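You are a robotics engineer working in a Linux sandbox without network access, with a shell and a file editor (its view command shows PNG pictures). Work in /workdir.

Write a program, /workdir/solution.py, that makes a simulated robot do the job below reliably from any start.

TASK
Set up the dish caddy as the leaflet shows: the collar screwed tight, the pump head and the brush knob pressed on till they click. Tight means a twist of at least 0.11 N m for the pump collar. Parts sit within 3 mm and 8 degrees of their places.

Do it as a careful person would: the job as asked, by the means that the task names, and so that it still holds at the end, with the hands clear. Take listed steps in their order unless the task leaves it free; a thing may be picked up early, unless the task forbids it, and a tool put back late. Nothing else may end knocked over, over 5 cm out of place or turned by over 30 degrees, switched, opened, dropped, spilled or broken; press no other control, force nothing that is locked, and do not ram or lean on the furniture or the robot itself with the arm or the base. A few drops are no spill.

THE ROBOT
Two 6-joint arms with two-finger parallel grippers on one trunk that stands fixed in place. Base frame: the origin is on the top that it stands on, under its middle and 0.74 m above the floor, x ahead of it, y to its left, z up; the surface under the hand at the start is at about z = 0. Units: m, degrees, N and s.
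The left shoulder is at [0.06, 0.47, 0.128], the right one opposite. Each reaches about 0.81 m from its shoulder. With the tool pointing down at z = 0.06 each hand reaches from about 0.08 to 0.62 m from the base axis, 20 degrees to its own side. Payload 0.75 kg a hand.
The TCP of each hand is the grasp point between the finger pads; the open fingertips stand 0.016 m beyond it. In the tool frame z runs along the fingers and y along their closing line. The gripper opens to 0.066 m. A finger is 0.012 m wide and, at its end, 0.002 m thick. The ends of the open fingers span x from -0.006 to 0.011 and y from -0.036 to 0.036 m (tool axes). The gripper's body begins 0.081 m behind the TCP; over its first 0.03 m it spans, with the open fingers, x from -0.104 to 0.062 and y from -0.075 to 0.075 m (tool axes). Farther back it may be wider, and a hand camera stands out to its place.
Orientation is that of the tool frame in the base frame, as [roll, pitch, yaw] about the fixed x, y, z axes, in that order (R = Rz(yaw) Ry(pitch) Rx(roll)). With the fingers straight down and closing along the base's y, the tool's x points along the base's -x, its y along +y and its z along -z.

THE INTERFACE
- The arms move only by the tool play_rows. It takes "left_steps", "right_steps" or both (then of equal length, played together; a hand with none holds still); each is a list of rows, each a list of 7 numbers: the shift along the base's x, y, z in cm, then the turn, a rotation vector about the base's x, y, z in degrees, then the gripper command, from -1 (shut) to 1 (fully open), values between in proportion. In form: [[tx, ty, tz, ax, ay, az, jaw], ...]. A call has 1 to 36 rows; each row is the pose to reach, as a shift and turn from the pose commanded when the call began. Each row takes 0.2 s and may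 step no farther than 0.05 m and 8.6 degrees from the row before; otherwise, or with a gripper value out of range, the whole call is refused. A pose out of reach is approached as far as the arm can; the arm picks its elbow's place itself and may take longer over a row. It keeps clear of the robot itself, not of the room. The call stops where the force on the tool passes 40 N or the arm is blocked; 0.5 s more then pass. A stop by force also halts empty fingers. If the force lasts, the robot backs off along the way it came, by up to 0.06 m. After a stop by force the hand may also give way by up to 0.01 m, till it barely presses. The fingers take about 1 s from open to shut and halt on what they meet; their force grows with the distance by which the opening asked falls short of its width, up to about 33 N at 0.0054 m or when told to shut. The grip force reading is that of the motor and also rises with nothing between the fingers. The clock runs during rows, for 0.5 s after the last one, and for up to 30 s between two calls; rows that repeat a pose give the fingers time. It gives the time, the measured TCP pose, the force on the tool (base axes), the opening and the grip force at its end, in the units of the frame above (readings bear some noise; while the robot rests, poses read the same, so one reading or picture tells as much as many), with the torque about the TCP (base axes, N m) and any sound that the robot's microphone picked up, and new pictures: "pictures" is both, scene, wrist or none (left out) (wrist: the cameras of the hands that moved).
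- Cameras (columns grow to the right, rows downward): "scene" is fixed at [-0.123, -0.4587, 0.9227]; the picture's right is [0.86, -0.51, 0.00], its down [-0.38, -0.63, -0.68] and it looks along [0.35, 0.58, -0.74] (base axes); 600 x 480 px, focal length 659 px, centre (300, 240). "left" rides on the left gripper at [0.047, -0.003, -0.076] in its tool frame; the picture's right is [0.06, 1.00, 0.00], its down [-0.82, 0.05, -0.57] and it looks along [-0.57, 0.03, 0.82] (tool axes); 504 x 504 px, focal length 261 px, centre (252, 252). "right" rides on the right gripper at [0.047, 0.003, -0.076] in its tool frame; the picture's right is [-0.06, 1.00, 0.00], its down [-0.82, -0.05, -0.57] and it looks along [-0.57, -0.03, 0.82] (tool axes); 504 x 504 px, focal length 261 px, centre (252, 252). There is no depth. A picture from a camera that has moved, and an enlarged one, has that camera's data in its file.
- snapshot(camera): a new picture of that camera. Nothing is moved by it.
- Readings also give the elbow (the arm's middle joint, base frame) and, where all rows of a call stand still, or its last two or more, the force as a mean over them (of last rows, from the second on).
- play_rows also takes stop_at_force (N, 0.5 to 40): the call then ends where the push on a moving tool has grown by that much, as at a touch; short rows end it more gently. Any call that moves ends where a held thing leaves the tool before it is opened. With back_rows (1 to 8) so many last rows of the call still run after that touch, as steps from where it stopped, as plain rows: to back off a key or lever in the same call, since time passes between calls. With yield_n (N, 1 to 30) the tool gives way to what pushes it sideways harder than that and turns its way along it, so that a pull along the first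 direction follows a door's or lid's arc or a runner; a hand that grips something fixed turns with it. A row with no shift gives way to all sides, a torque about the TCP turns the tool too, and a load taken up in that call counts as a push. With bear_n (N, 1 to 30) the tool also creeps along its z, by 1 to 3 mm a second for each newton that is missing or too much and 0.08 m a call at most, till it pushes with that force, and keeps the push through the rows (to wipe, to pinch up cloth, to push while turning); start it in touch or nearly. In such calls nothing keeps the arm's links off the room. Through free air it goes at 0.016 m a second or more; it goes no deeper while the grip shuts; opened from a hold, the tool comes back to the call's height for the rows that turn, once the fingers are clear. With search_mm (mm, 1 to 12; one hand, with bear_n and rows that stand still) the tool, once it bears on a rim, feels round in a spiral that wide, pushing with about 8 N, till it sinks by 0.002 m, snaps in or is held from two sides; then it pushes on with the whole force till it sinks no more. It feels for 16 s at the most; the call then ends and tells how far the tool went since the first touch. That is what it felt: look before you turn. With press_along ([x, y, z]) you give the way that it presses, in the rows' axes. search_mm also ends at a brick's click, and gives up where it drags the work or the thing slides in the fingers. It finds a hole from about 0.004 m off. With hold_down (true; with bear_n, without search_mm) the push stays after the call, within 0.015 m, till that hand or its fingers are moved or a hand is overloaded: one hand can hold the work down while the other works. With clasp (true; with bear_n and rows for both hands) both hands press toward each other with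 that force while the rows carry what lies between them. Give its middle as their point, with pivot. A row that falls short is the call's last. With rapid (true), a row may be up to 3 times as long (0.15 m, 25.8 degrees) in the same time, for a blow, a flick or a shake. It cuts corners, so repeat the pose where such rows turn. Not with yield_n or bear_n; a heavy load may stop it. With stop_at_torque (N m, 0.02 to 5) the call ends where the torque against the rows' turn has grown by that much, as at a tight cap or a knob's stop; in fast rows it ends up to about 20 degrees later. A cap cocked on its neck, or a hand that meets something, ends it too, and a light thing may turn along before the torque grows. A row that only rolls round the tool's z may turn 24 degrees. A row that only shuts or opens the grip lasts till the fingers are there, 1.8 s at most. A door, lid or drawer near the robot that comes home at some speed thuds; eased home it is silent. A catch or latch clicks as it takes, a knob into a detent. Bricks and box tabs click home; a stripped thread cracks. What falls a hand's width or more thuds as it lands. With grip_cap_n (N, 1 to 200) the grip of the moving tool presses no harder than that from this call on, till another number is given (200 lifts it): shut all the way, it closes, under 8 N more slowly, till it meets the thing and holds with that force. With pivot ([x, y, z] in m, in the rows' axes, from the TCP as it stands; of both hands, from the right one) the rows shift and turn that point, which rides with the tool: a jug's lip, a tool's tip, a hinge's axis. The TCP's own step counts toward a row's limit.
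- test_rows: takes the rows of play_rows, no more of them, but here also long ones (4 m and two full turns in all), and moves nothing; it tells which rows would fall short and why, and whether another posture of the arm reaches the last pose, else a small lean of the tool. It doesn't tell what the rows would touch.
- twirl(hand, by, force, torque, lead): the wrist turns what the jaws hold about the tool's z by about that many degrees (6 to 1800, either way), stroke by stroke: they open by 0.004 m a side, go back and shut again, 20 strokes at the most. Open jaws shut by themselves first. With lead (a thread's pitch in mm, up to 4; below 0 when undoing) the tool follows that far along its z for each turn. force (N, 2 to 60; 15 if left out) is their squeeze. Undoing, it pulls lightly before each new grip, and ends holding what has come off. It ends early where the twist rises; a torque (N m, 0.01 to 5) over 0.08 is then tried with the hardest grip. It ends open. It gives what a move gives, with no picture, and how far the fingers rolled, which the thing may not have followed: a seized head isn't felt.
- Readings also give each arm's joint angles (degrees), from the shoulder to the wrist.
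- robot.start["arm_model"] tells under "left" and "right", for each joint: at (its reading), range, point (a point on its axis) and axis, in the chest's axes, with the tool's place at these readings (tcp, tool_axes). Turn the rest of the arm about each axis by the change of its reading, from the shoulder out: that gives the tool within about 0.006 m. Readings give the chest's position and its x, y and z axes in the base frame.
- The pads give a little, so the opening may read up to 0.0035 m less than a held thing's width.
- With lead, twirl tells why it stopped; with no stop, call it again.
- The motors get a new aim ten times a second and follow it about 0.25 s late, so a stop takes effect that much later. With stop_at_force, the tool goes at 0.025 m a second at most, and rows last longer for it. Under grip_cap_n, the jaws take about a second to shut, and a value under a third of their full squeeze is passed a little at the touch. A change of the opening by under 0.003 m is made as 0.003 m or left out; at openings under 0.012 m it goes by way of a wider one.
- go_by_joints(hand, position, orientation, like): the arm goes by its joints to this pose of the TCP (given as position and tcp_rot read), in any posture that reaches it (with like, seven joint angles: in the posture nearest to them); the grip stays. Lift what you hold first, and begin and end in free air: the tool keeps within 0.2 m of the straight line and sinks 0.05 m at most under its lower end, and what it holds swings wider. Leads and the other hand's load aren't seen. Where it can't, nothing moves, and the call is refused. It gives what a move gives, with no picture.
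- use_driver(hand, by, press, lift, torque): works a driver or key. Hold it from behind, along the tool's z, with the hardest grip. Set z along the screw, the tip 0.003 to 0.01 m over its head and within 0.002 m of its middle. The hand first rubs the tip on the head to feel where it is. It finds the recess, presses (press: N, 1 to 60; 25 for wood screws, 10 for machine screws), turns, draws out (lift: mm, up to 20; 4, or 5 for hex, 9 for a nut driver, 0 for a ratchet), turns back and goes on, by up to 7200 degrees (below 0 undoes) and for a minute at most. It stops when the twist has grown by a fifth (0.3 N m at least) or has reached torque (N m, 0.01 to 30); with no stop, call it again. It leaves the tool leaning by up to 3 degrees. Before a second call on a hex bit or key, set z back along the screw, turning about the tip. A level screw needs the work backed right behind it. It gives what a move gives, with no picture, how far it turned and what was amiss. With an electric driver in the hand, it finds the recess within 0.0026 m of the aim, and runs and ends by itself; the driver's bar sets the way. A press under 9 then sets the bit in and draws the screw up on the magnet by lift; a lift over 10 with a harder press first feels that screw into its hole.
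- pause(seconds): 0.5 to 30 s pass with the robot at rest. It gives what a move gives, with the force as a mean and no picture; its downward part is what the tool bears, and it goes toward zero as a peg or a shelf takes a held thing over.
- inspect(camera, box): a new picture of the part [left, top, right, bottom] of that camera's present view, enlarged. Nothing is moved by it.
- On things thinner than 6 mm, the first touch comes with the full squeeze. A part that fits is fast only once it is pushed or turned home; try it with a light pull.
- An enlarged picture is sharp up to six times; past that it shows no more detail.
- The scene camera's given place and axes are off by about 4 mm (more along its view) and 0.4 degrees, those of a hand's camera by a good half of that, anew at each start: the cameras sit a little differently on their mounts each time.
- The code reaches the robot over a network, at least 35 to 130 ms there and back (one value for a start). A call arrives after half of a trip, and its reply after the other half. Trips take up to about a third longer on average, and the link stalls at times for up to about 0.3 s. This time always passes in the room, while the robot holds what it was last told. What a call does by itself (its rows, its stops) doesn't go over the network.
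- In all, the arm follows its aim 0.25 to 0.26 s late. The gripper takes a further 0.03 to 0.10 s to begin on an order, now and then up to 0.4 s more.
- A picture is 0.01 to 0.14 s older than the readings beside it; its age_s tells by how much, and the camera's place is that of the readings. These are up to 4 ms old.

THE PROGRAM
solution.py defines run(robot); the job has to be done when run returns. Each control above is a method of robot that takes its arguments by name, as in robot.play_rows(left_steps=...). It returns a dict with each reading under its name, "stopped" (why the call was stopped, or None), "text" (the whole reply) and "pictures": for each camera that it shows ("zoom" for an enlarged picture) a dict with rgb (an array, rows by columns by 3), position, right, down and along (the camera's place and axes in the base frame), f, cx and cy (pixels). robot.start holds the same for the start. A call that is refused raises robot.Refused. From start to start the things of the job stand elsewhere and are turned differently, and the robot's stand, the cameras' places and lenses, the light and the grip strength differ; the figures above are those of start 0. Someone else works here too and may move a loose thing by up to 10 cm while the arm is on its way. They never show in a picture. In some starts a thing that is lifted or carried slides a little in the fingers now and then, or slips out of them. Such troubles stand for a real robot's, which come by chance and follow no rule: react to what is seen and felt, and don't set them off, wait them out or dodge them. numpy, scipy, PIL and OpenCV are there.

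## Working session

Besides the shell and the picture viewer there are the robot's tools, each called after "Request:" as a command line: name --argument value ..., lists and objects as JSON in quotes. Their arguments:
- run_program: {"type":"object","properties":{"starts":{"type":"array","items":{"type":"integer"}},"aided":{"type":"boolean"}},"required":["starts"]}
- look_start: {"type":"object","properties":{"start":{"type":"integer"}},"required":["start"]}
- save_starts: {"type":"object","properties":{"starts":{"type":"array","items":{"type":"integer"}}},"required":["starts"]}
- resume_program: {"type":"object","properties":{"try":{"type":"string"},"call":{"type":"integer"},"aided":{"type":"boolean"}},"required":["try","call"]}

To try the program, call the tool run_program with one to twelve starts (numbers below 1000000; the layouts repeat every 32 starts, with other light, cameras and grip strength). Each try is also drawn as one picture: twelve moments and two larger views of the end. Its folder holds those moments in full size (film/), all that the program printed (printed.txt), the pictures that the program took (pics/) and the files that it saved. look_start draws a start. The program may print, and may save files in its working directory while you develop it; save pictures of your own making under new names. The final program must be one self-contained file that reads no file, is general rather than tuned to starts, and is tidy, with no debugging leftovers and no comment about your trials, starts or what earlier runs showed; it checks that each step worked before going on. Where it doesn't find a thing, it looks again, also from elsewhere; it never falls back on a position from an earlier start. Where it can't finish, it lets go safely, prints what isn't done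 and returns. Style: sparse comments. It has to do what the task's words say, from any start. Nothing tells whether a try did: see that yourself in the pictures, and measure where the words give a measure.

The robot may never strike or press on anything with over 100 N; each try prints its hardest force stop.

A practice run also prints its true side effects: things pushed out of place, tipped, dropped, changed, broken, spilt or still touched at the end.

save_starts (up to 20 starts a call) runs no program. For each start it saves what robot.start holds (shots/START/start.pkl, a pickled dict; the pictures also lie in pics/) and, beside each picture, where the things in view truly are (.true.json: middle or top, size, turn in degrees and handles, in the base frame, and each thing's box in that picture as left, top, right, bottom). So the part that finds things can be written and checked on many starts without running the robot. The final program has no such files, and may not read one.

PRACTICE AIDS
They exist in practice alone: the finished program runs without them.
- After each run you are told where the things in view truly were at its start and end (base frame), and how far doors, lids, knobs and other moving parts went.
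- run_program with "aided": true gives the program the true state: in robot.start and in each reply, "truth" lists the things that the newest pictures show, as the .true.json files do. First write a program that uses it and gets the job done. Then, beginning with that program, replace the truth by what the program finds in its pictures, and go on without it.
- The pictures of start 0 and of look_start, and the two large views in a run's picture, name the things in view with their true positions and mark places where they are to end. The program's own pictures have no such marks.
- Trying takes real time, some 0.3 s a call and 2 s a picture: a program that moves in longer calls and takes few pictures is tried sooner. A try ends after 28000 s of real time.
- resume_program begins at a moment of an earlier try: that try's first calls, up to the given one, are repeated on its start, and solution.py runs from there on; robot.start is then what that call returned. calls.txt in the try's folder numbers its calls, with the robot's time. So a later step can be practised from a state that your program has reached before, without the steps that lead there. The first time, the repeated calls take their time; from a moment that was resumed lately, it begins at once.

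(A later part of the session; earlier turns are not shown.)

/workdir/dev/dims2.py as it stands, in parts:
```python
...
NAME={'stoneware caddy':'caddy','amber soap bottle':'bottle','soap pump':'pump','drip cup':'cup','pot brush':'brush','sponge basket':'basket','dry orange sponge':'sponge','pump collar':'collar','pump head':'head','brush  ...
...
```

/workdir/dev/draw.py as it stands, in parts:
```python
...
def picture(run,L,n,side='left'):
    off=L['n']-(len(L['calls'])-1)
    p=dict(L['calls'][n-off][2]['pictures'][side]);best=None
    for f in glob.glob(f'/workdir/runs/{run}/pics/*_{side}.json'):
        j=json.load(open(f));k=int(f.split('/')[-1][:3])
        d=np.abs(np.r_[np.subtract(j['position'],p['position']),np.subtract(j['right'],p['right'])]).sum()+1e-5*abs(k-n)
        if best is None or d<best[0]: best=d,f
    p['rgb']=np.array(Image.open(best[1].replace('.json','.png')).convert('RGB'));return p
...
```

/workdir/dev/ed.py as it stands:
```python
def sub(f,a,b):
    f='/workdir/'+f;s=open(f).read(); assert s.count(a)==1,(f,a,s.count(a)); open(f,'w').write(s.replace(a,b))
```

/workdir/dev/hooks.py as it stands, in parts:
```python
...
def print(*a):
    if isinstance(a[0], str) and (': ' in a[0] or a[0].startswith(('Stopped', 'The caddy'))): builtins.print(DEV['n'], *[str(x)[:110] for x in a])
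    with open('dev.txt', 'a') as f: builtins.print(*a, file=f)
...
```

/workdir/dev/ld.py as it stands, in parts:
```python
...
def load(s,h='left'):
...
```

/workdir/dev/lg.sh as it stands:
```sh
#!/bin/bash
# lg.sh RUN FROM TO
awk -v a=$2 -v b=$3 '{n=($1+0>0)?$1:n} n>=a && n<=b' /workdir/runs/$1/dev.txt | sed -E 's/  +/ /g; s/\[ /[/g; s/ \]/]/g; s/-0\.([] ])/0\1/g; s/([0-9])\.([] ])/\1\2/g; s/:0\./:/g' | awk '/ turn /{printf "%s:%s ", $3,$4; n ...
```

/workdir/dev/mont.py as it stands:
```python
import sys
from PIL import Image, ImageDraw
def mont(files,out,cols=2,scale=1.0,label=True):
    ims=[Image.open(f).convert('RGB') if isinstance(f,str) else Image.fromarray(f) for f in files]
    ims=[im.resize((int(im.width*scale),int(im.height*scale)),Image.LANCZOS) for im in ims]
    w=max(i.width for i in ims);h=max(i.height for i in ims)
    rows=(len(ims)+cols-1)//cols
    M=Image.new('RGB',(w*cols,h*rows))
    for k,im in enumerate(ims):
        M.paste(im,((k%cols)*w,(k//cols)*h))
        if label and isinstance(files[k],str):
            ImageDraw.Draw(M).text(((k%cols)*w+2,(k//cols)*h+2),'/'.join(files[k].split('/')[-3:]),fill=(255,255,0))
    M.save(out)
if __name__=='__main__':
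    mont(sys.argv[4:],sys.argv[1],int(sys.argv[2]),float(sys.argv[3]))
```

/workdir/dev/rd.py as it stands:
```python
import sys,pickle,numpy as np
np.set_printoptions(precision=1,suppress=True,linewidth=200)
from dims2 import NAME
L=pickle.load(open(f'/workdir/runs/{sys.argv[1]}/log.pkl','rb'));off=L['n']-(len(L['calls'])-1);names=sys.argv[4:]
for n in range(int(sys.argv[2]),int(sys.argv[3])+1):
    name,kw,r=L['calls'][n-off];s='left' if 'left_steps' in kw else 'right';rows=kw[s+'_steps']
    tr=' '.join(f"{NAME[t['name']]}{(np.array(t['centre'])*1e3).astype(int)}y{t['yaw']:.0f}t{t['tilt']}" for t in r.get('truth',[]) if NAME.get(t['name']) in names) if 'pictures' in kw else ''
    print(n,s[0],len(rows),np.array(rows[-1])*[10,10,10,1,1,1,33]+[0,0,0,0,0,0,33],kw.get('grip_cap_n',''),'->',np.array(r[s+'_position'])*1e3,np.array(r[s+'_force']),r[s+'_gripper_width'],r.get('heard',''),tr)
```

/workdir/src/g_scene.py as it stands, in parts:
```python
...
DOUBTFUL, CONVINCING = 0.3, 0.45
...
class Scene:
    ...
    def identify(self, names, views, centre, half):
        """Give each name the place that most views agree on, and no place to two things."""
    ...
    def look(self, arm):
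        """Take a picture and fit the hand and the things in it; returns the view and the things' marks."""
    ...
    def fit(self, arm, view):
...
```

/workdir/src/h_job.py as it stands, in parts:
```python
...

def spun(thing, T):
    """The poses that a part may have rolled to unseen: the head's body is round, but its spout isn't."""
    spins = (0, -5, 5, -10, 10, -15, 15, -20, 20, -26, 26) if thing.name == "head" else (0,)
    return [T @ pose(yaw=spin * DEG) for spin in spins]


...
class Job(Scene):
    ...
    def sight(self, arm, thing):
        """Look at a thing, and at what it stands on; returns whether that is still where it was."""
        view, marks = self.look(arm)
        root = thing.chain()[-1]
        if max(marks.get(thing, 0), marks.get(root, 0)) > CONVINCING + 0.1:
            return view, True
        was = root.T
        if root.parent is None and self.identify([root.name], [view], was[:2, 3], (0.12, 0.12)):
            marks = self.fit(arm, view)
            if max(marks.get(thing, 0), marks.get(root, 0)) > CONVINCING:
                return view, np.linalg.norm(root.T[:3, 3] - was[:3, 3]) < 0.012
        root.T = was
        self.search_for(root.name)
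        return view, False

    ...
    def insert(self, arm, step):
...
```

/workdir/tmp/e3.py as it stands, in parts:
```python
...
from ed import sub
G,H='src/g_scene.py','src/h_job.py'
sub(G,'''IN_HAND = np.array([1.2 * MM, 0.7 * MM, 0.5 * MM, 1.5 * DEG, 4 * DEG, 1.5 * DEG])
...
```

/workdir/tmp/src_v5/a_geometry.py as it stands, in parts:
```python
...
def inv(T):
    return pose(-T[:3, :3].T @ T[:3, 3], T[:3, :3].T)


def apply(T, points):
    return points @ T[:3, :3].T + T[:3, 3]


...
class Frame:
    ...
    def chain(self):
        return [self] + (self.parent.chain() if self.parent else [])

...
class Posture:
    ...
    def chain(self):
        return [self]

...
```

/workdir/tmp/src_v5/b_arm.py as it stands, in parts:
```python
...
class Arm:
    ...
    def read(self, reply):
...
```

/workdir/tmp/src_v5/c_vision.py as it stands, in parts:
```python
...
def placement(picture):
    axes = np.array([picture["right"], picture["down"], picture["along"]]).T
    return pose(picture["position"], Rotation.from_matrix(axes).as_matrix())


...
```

```bash
cd /workdir/dev; sh lg.sh 023_start121 301 306 170;echo; sh lg.sh 023_start125 311 316 170; echo; sh lg.sh 025_start149 372 379 170; echo;  sh lg.sh 025_start159 329 334 170; python3 draw.py 025_start149 374; cp ../tmp/m.png ../tmp/a.png;  python3 draw.py 025_start159 331;  cp ../tmp/m.png ../tmp/b.png; python3 mont.py ../tmp/m.png 2 0.75 ../tmp/a.png ../tmp/b.png
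```

```text
303 look caddy:25 knob:87 sponge:96 head:21 cup:39 brush:46 collar:13 bottle:23 [0 0 0.2 0 0 0] held err [-1.8 2.8 -0.1] tilt 0.9/1
303 found caddy 33 [355.8 126.3]
303 look caddy:78 knob:87 sponge:98 head:59 cup:70 brush:61 collar:61 bottle:79 [-0.1 0.1 0.3 0.1 -0.1 0] held err [-0.8 0.9 -0.3] tilt 1.0/1
303 slide 87 97 [0 0 0 0 0 0]

313 look caddy:54 cup:61 basket:81 sponge:88 knob:75 brush:68 [-0.2 -0.2 -0.2 0.1 0.1 0] held err [0.6 0.7 0.6] tilt 1.4/1
313 found caddy 33 [300.3 141.4]
313 look caddy:55 cup:64 basket:81 sponge:88 knob:73 brush:84 [0 0 -0.2 0.1 0.1 0] held err [0.7 0.7 0.6] tilt 1.4/1
313 slide 83 93 [0 0 0 0 0 0]

374 found caddy 35 [347.2 139.6]
376 look caddy:56 sponge:78 cup:68 knob:86 brush:54 bottle:69 basket:72 [0 0.3 0.4 0.1 -0.1 0] held err [1.2 0.6 0.8] tilt 0.8/1
376 slide 79 89 [0 0 0 0 0 0]

331 found caddy 54 [302.5 184.9]
334 look caddy:69 cup:78 holder:86 knob:80 brush:88 basket:75 [0 0 0.5 0 0 0] held err [0.7 -0.1 -0.7] tilt 1.0/1
334 slide 80 90 [0 0 0 0 0 0]
```

View /workdir/tmp/m.png

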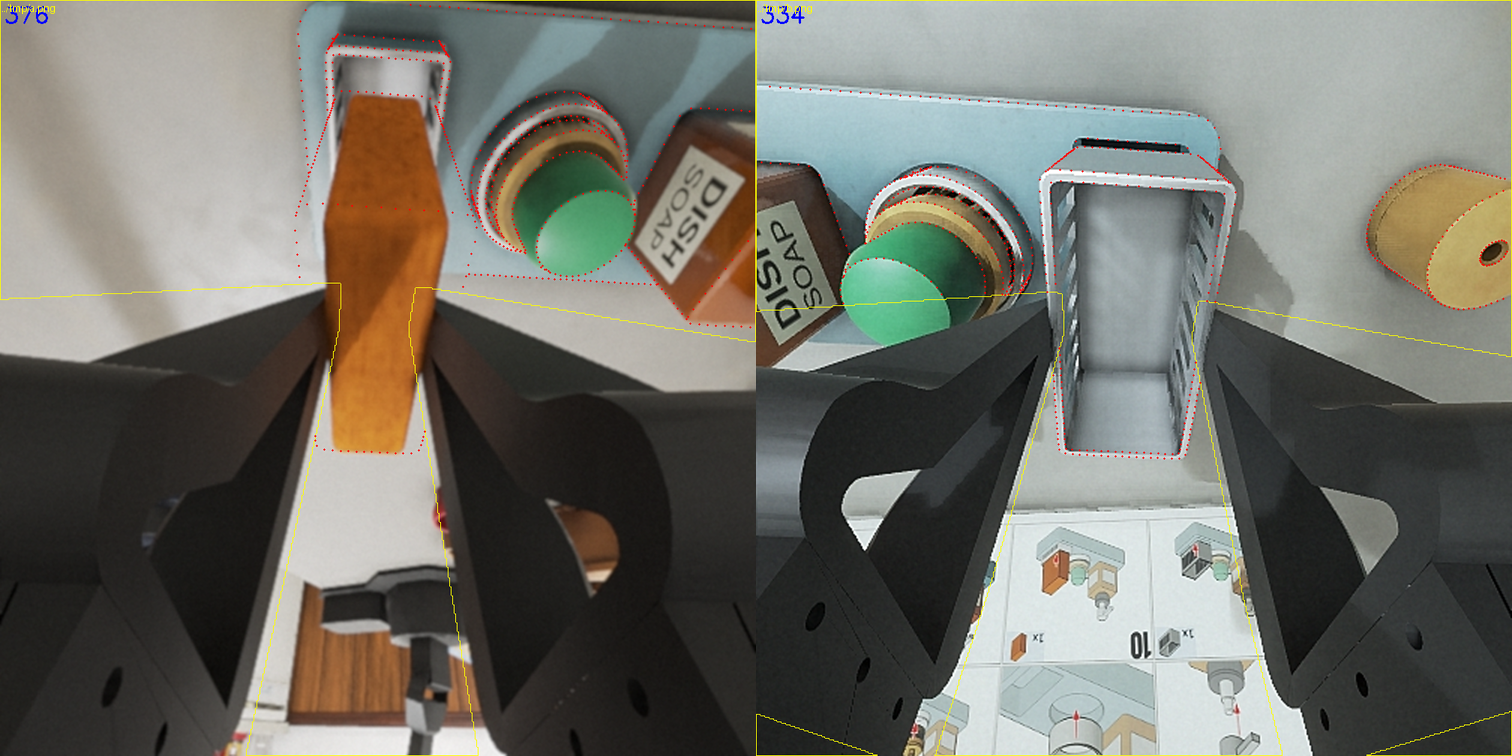

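```bash
cd /workdir/dev; sh lg.sh 025_start149 358 374 170; echo;  sh lg.sh 025_start159 316 331 170; python3 - <<'E'
import pickle
for r,n in(('025_start149',372),('025_start159',329)):
    L=pickle.load(open(f'/workdir/runs/{r}/log.pkl','rb'));print([k['n'] for k in L['looks'] if n-12<k['n']<=n])
E
```

```text
374 found caddy 35 [347.2 139.6]

321 gripped 37.4 13.2
322 look basket:66 sponge:75 [-0.2 0 0.9 0.2 0.4 0] 
322 in hand [0.2 0.1 -2.1 0.3 -0.3 0.1]
326 look caddy:50 cup:78 holder:85 knob:84 brush:85 basket:74 [-0.2 0 0.5 0 0 0] held err [0.9 -0.1 -1] tilt 0.8/1
331 found caddy 54 [302.5 184.9]
[]
[322, 326]
```

```bash
cd /workdir/dev; sh lg.sh 025_start149 340 376 170; python3 rd.py 025_start149 352 376 sponge | cut -c1-170; python3 draw.py 025_start159 326
```

```text
340 opened 52.4 aside -0.1
342 look caddy:61 cup:73 knob:70 brush:78 basket:73 [0 0 0 0.1 0 0] 
342 sits? basket 75 75 -1 [0 -1.2 -0.5 -1.5 0.1 -0.1]
342 misfit basket 0
342 plan sponge [0.7 270 270 12]
345 look caddy:70 sponge:89 bottle:65 [-0.2 -0.2 0.2 0.2 0.1 0] 
350 gripped 20.4 3.3
351 look caddy:52 sponge:75 [-0.1 0.1 -0.1 0 0 0] held err [-1 1.2 0.1] tilt 0.3/0
351 in hand [0 1.6 2.7 0.7 0 0.1]
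355 look caddy:44 sponge:73 cup:69 knob:80 brush:72 bottle:69 basket:51 [0 0 0.5 0.1 -0.1 0] held err [0.9 0.6 1.2] tilt 1.3/1
374 found caddy 35 [347.2 139.6]
376 look caddy:56 sponge:78 cup:68 knob:86 brush:54 bottle:69 basket:72 [0 0.3 0.4 0.1 -0.1 0] held err [1.2 0.6 0.8] tilt 0.8/1
376 slide 79 89 [0 0 0 0 0 0]
352 l 4 [ 0.4 -1.4 26.1 -1.1 -0.7 -0.2  0. ]  -> [378.6  -0.3  73.8] [ 0.2  1.2 -7.7] 0.0194  
353 l 36 [ -79.3  161.3   91.1    3.5   -1.  -107.4    0. ]  -> [302.4 155.8 182.8] [ 10.1 -11.2   3.3] 0.0194  
354 l 11 [-12.5  15.7 -51.5  -0.6   0.7  -9.6   0. ]  -> [288.4 173.5 145.5] [ 0.7 -0.6  5.7] 0.0194  
355 l 1 [0. 0. 0. 0. 0. 0. 0.]  -> [288.3 173.6 145.3] [-0.5 -0.8  4.8] 0.0194  sponge[288 175 115]y-29t1
356 l 36 [ 47.9 -29.4 138.4  11.8  11.7 123.9   0. ]  -> [337.4 144.8 279.2] [-10.7  11.8 -10.2] 0.0194  
357 l 16 [ 9.9 -5.1  9.8  2.  -0.7 36.   0. ]  -> [346.9 138.4 288. ] [-10.5  14.1 -11.5] 0.0194  
358 l 1 [0. 0. 0. 0. 0. 0. 0.]  -> [346.9 138.3 288.1] [-9.8 12.9 -9.6] 0.0194  sponge[343 136 259]y131t12
359 l 36 [  -3.4    8.1   11.     3.2   -2.2 -147.3    0. ]  -> [346.5 141.9 287.9] [ 11.6 -12.7   8.7] 0.0194  
360 l 15 [ -0.1   0.6  -0.    0.9  -0.6 -32.6   0. ]  -> [345.  144.1 293.1] [-1.2  1.4 -4.2] 0.0194  
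361 l 1 [0. 0. 0. 0. 0. 0. 0.]  -> [345.  144.1 293.2] [-1.2  1.8 -3.2] 0.0194  sponge[351 150 264]y-48t12
362 l 36 [-128.7  298.4   -1.9    8.7    4.2  128.1    0. ]  -> [218.7 443.5 299.5] [ 8.  -1.   5.3] 0.0194  
363 l 3 [-1.7  1.  -0.7  0.1  0.   0.9  0. ]  -> [216.3 444.6 299.1] [ 7.5 -2.5  3.3] 0.0194  
364 l 1 [0. 0. 0. 0. 0. 0. 0.]  -> [216.2 444.8 299.1] [ 6.5 -3.2  4.1] 0.0194  sponge[206 447 270]y80t21
365 l 8 [ 29.  -41.9  57.4  -2.3  -7.4 -10.2   0. ]  -> [240.9 405.6 357.3] [ -5.7   2.8 -10.5] 0.0194  
366 l 1 [0. 0. 0. 0. 0. 0. 0.]  -> [241.  405.6 357.5] [-5.5  2.  -9.3] 0.0194  sponge[235 408 327]y71t12
367 l 11 [-63.  -33.1 -57.9   4.7   7.1 -20.1   0. ]  -> [181.1 370.2 299. ] [ 7.9 -4.5  7.7] 0.0194  
368 l 1 [0. 0. 0. 0. 0. 0. 0.]  -> [181.  370.2 298.9] [ 6.1 -3.4  7.1] 0.0194  sponge[173 379 270]y50t22
369 l 18 [  75.2 -242.7   -6.5    1.5    1.3  -20.3    0. ]  -> [254.4 129.3 290.3] [ -7.9  14.6 -10.8] 0.0194  
370 l 1 [0. 0. 0. 0. 0. 0. 0.]  -> [254.4 129.2 290.4] [-7.2 13.1 -9.5] 0.0194  sponge[250 142 264]y30t23
371 l 11 [ 19.8 -25.4  15.6 -19.1 -10.9   0.3   0. ]  -> [276.7  97.4 293.8] [  8.1 -15.    9.2] 0.0194  
372 l 1 [0. 0. 0. 0. 0. 0. 0.]  -> [276.7  97.4 293.8] [  7.9 -14.1   9.4] 0.0194  sponge[277 101 265]y30t3
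373 l 13 [-155.1   29.1   -0.4   19.1    6.7  -19.5    0. ]  -> [120.9 125.8 297.8] [ 2.5 -8.2  1.6] 0.0194  
374 l 1 [0. 0. 0. 0. 0. 0. 0.]  -> [120.8 125.9 297.9] [ 1.5 -9.   0.7] 0.0194  sponge[121 140 271]y11t22
375 l 26 [ 168.8   42.2 -156.5  -21.     2.6  -40.2    0. ]  -> [287.3 174.5 140.8] [  8.7 -10.5   1.3] 0.0194  
376 l 1 [0. 0. 0. 0. 0. 0. 0.]  -> [287.2 174.6 140.8] [ 7.9 -9.4  1.5] 0.0194  sponge[287 176 111]y-30t1
```

View /workdir/tmp/m.png

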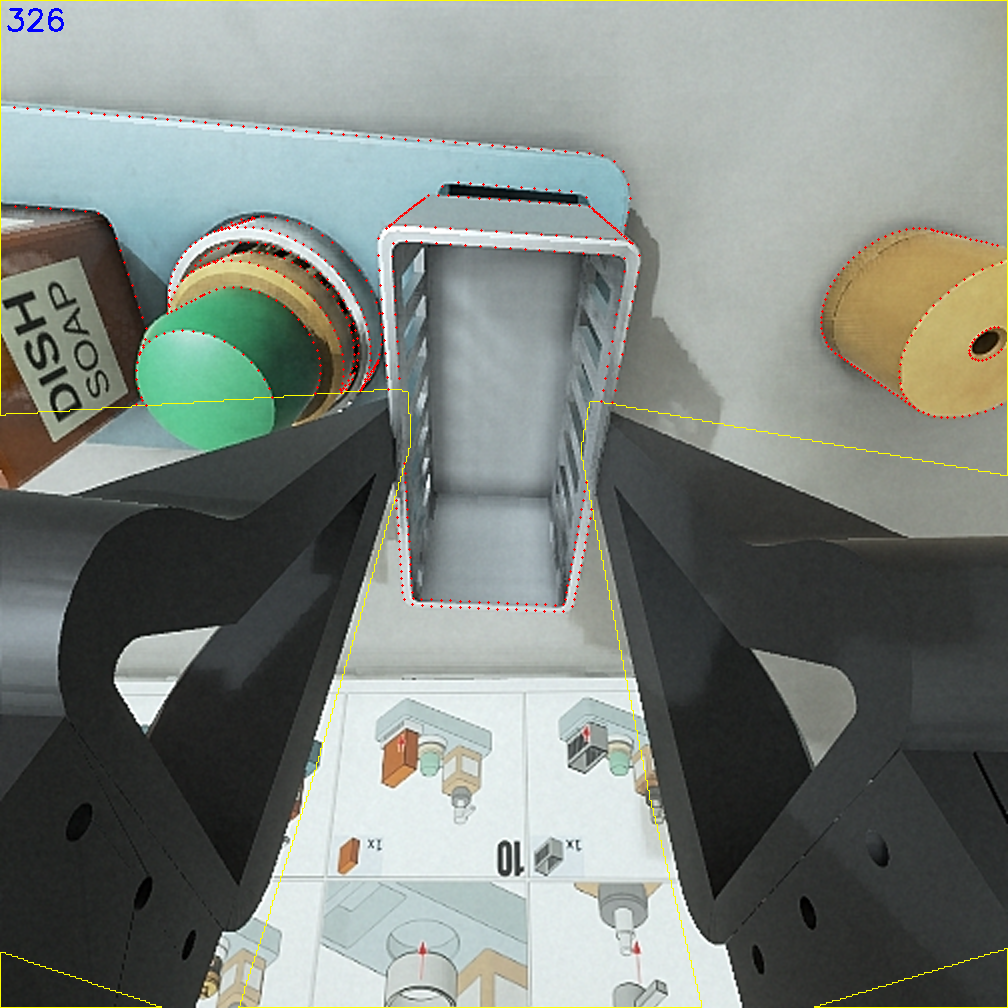

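```bash
cd /workdir/dev; cat > /tmp/e.py <<'E'
import sys;sys.path.insert(0,'/workdir/dev')
from ed import sub
F='src/h_job.py'
sub(F,'''        view, marks = self.look(arm)
        root = thing.chain()[-1]
        if max(marks.get(thing, 0), marks.get(root, 0)) > CONVINCING + 0.1:
            return view, True
        was = root.T
        if root.parent is None and self.identify([root.name], [view], was[:2, 3], (0.12, 0.12)):
            marks = self.fit(arm, view)
            if max(marks.get(thing, 0), marks.get(root, 0)) > CONVINCING:
                return view, np.linalg.norm(root.T[:3, 3] - was[:3, 3]) < 0.012
''','''        view, marks = self.look(arm)
        root = thing.chain()[-1]
        if family_mark(marks, root) > CONVINCING + 0.1:
            return view, True
        was = root.T
        if self.identify([root.name], [view], was[:2, 3], (0.12, 0.12)):
            if family_mark(self.fit(arm, view), root) > CONVINCING:
                return view, np.linalg.norm(root.T[:3, 3] - was[:3, 3]) < 0.012
''')
sub(F,'''def spun(thing, T):''','''def family_mark(marks, root):
    """How well a thing showed, going by the better half of itself and all that it carries."""
    found = sorted(mark for thing, mark in marks.items() if root in thing.chain()) or [0.0]
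    return np.mean(found[len(found) // 2:])


def spun(thing, T):''')
E
python3 /tmp/e.py; cat ../runs/022*/printed.txt | tr '|' '\n' | awk '$8=="t" && $9>5' | tr '\n' ';'; ls ../runs/022_start1/pics | tail -5; cat > dropv.py <<'E'
import sys,re;sys.path.insert(0,'/workdir/dev')
from draw import *
from dims2 import NAME
ims=[]
for d in sorted(glob.glob('/workdir/runs/022*')):
    run=d.split('/')[-1];L=pickle.load(open(d+'/log.pkl','rb'))
    for e in open(d+'/printed.txt').read().split('|'):
        e=e.split()
        if len(e)==11 and float(e[8])>5:
            n=int(e[10]);p=picture(run,L,n);t=[t for t in L['calls'][n][2]['truth'] if NAME.get(t['name'])==e[0]][0]
            c=apply(inv(placement(p)),np.array(t['centre']));u=c[:2]/c[2]*p['f']+252;h=int(p['f']*.06/c[2])
            im=cv2.resize(cv2.getRectSubPix(p['rgb'],(2*h,2*h),tuple(map(float,u))),(240,240),interpolation=cv2.INTER_CUBIC)
            cv2.putText(im,f"{run[9:]}:{n} {e[0]} {e[8]} z{e[6]}",(2,14),0,.45,(255,0,0),1);ims.append(im)
mont(ims,'/workdir/tmp/m.png',6,1)
E
python3 dropv.py
```

```text
bottle h 85 d 40 z 34 t 79 c 39 ; pump h 45 d 24 z 9 t 84 c 53 ; head h 26 d 83 z 9 t 180 c 69 ; knob h 50 d 30 z 17 t 90 c 168 ; bottle h 101 d 117 z 25 t 90 c 39 ; pump h 78 d 36 z 9 t 84 c 53 ; collar h 98 d 39 z 17 t 90 c 96 ; head h 48 d 88 z 9 t 180 c 123 ; brush h 92 d 84 z 22 t 89 c 192 ; knob h 91 d 55 z 14 t 180 c 207 ; sponge h 53 d 59 z 14 t 90 c 222 ; pump h 36 d 66 z 33 t 113 c 77 ; collar h 72 d 30 z 8 t 180 c 109 ; head h 45 d 106 z 9 t 90 c 123 ; knob h 108 d 82 z 14 t 180 c 190 ; pump h 22 d 41 z 9 t 84 c 78 ; collar h 58 d 67 z 8 t 180 c 107 ; head h 83 d 91 z 9 t 180 c 120 ; brush h 70 d 22 z 22 t 89 c 210 ; knob h 90 d 30 z 14 t 180 c 228 ;234_left.png
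240_left.json
240_left.png
240_scene.json
240_scene.png
```

View /workdir/tmp/m.png

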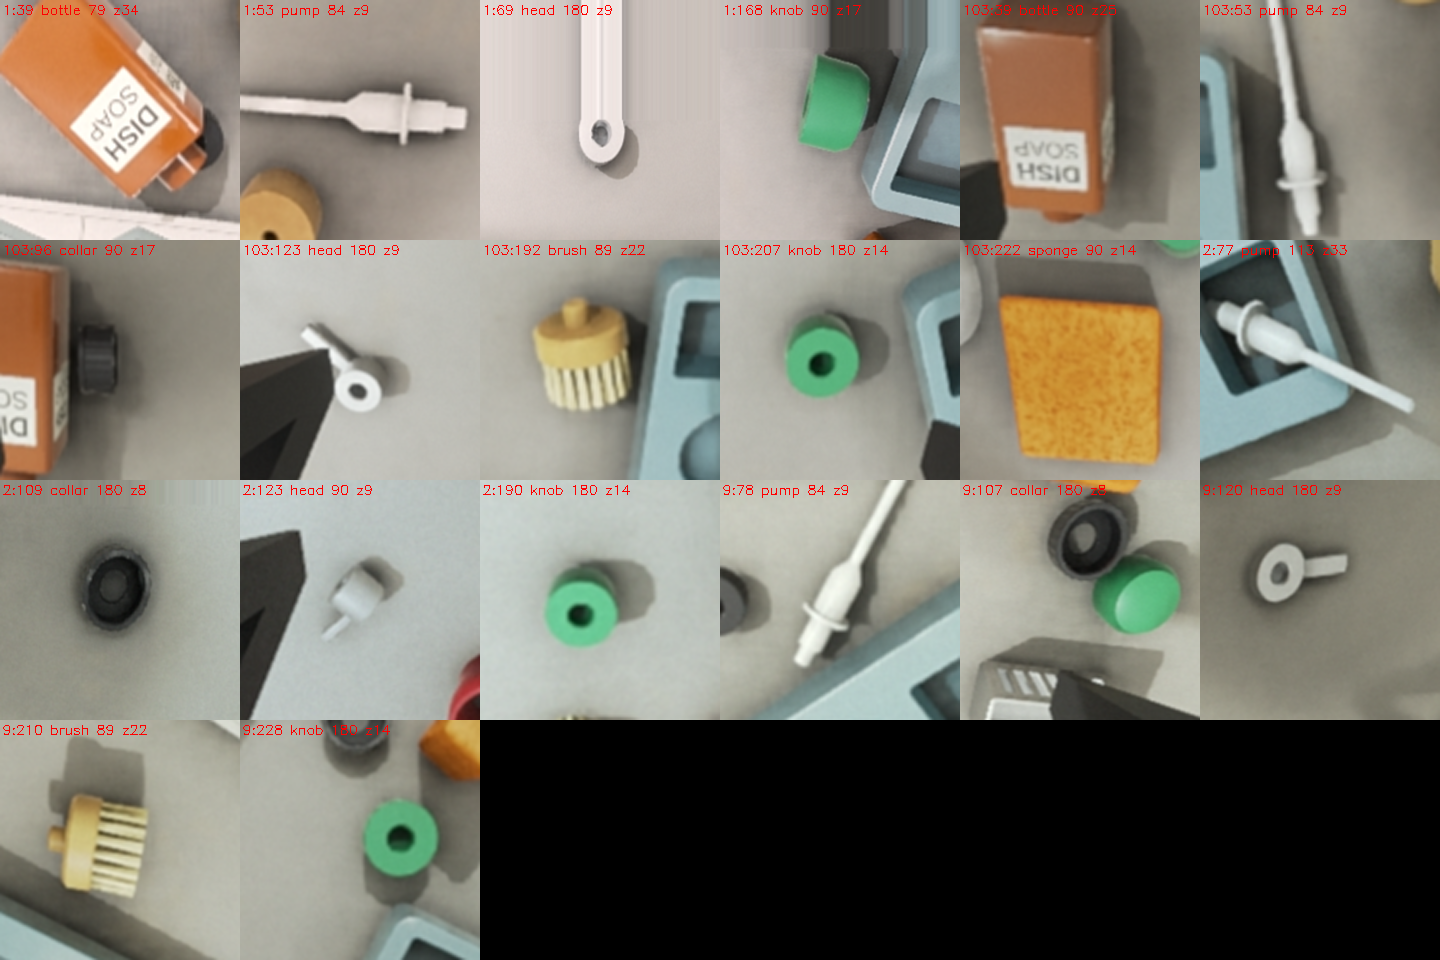

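```bash
cd /workdir && wc -l src/* && ls runs | tail -30 && cat build.py
```

```text
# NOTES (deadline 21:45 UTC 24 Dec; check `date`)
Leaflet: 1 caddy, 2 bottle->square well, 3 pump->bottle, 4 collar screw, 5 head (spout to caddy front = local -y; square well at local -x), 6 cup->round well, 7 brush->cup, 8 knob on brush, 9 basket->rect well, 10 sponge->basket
shots/0..31 saved (save_starts counted as SHOWN: no new layout left -> must say so in closing words; use fresh start numbers). dev/mont.py OUT cols scale files.. = montage. no matplotlib.
  229 src/a_geometry.py
  209 src/b_arm.py
  204 src/c_vision.py
   97 src/d_parts.py
   92 src/e_detect.py
  144 src/f_plan.py
  281 src/g_scene.py
  611 src/h_job.py
 1867 total
021_start0
022_start1
022_start103
022_start2
022_start9
023_start103
023_start117
023_start118
023_start119
023_start120
023_start121
023_start122
023_start123
023_start124
023_start125
023_start126
023_start130
024_start117
025_start129
025_start131
025_start132
025_start147
025_start148
025_start149
025_start151
025_start155
025_start156
025_start157
025_start158
025_start159
import sys,glob,re
dev='final' not in sys.argv
out=''
for f in sorted(glob.glob('/workdir/src/*.py')):
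    for l in open(f):
        if l.rstrip().endswith('#dev'):
            if dev and not re.match(r'from \w+ import \*',l): out+=l
        else: out+=l
if dev:
    out+='\n\n'+open('/workdir/dev/hooks.py').read()
    for f in sys.argv[1:]:
        if ':' in f:
            import pickle,base64
            run,n=f.split(':');L=pickle.load(open(f'/workdir/runs/{run}/log.pkl','rb'))
            out+='\nRESUME = %r\n'%base64.b64encode(pickle.dumps((L['calls'][0][2],L['states'][int(n)],int(n))))
        else: out+='\n\n'+open(f).read()
    out+='''

_run = run
def run(robot):
    try: _run(robot)
    except Exception:
        builtins.print('CRASH'); print(traceback.format_exc()[-700:]); pickle.dump(DEV, open('log.pkl', 'wb'))
'''
open('/workdir/solution.py','w').write(re.sub(r'\n{4,}','\n\n\n',out))
```

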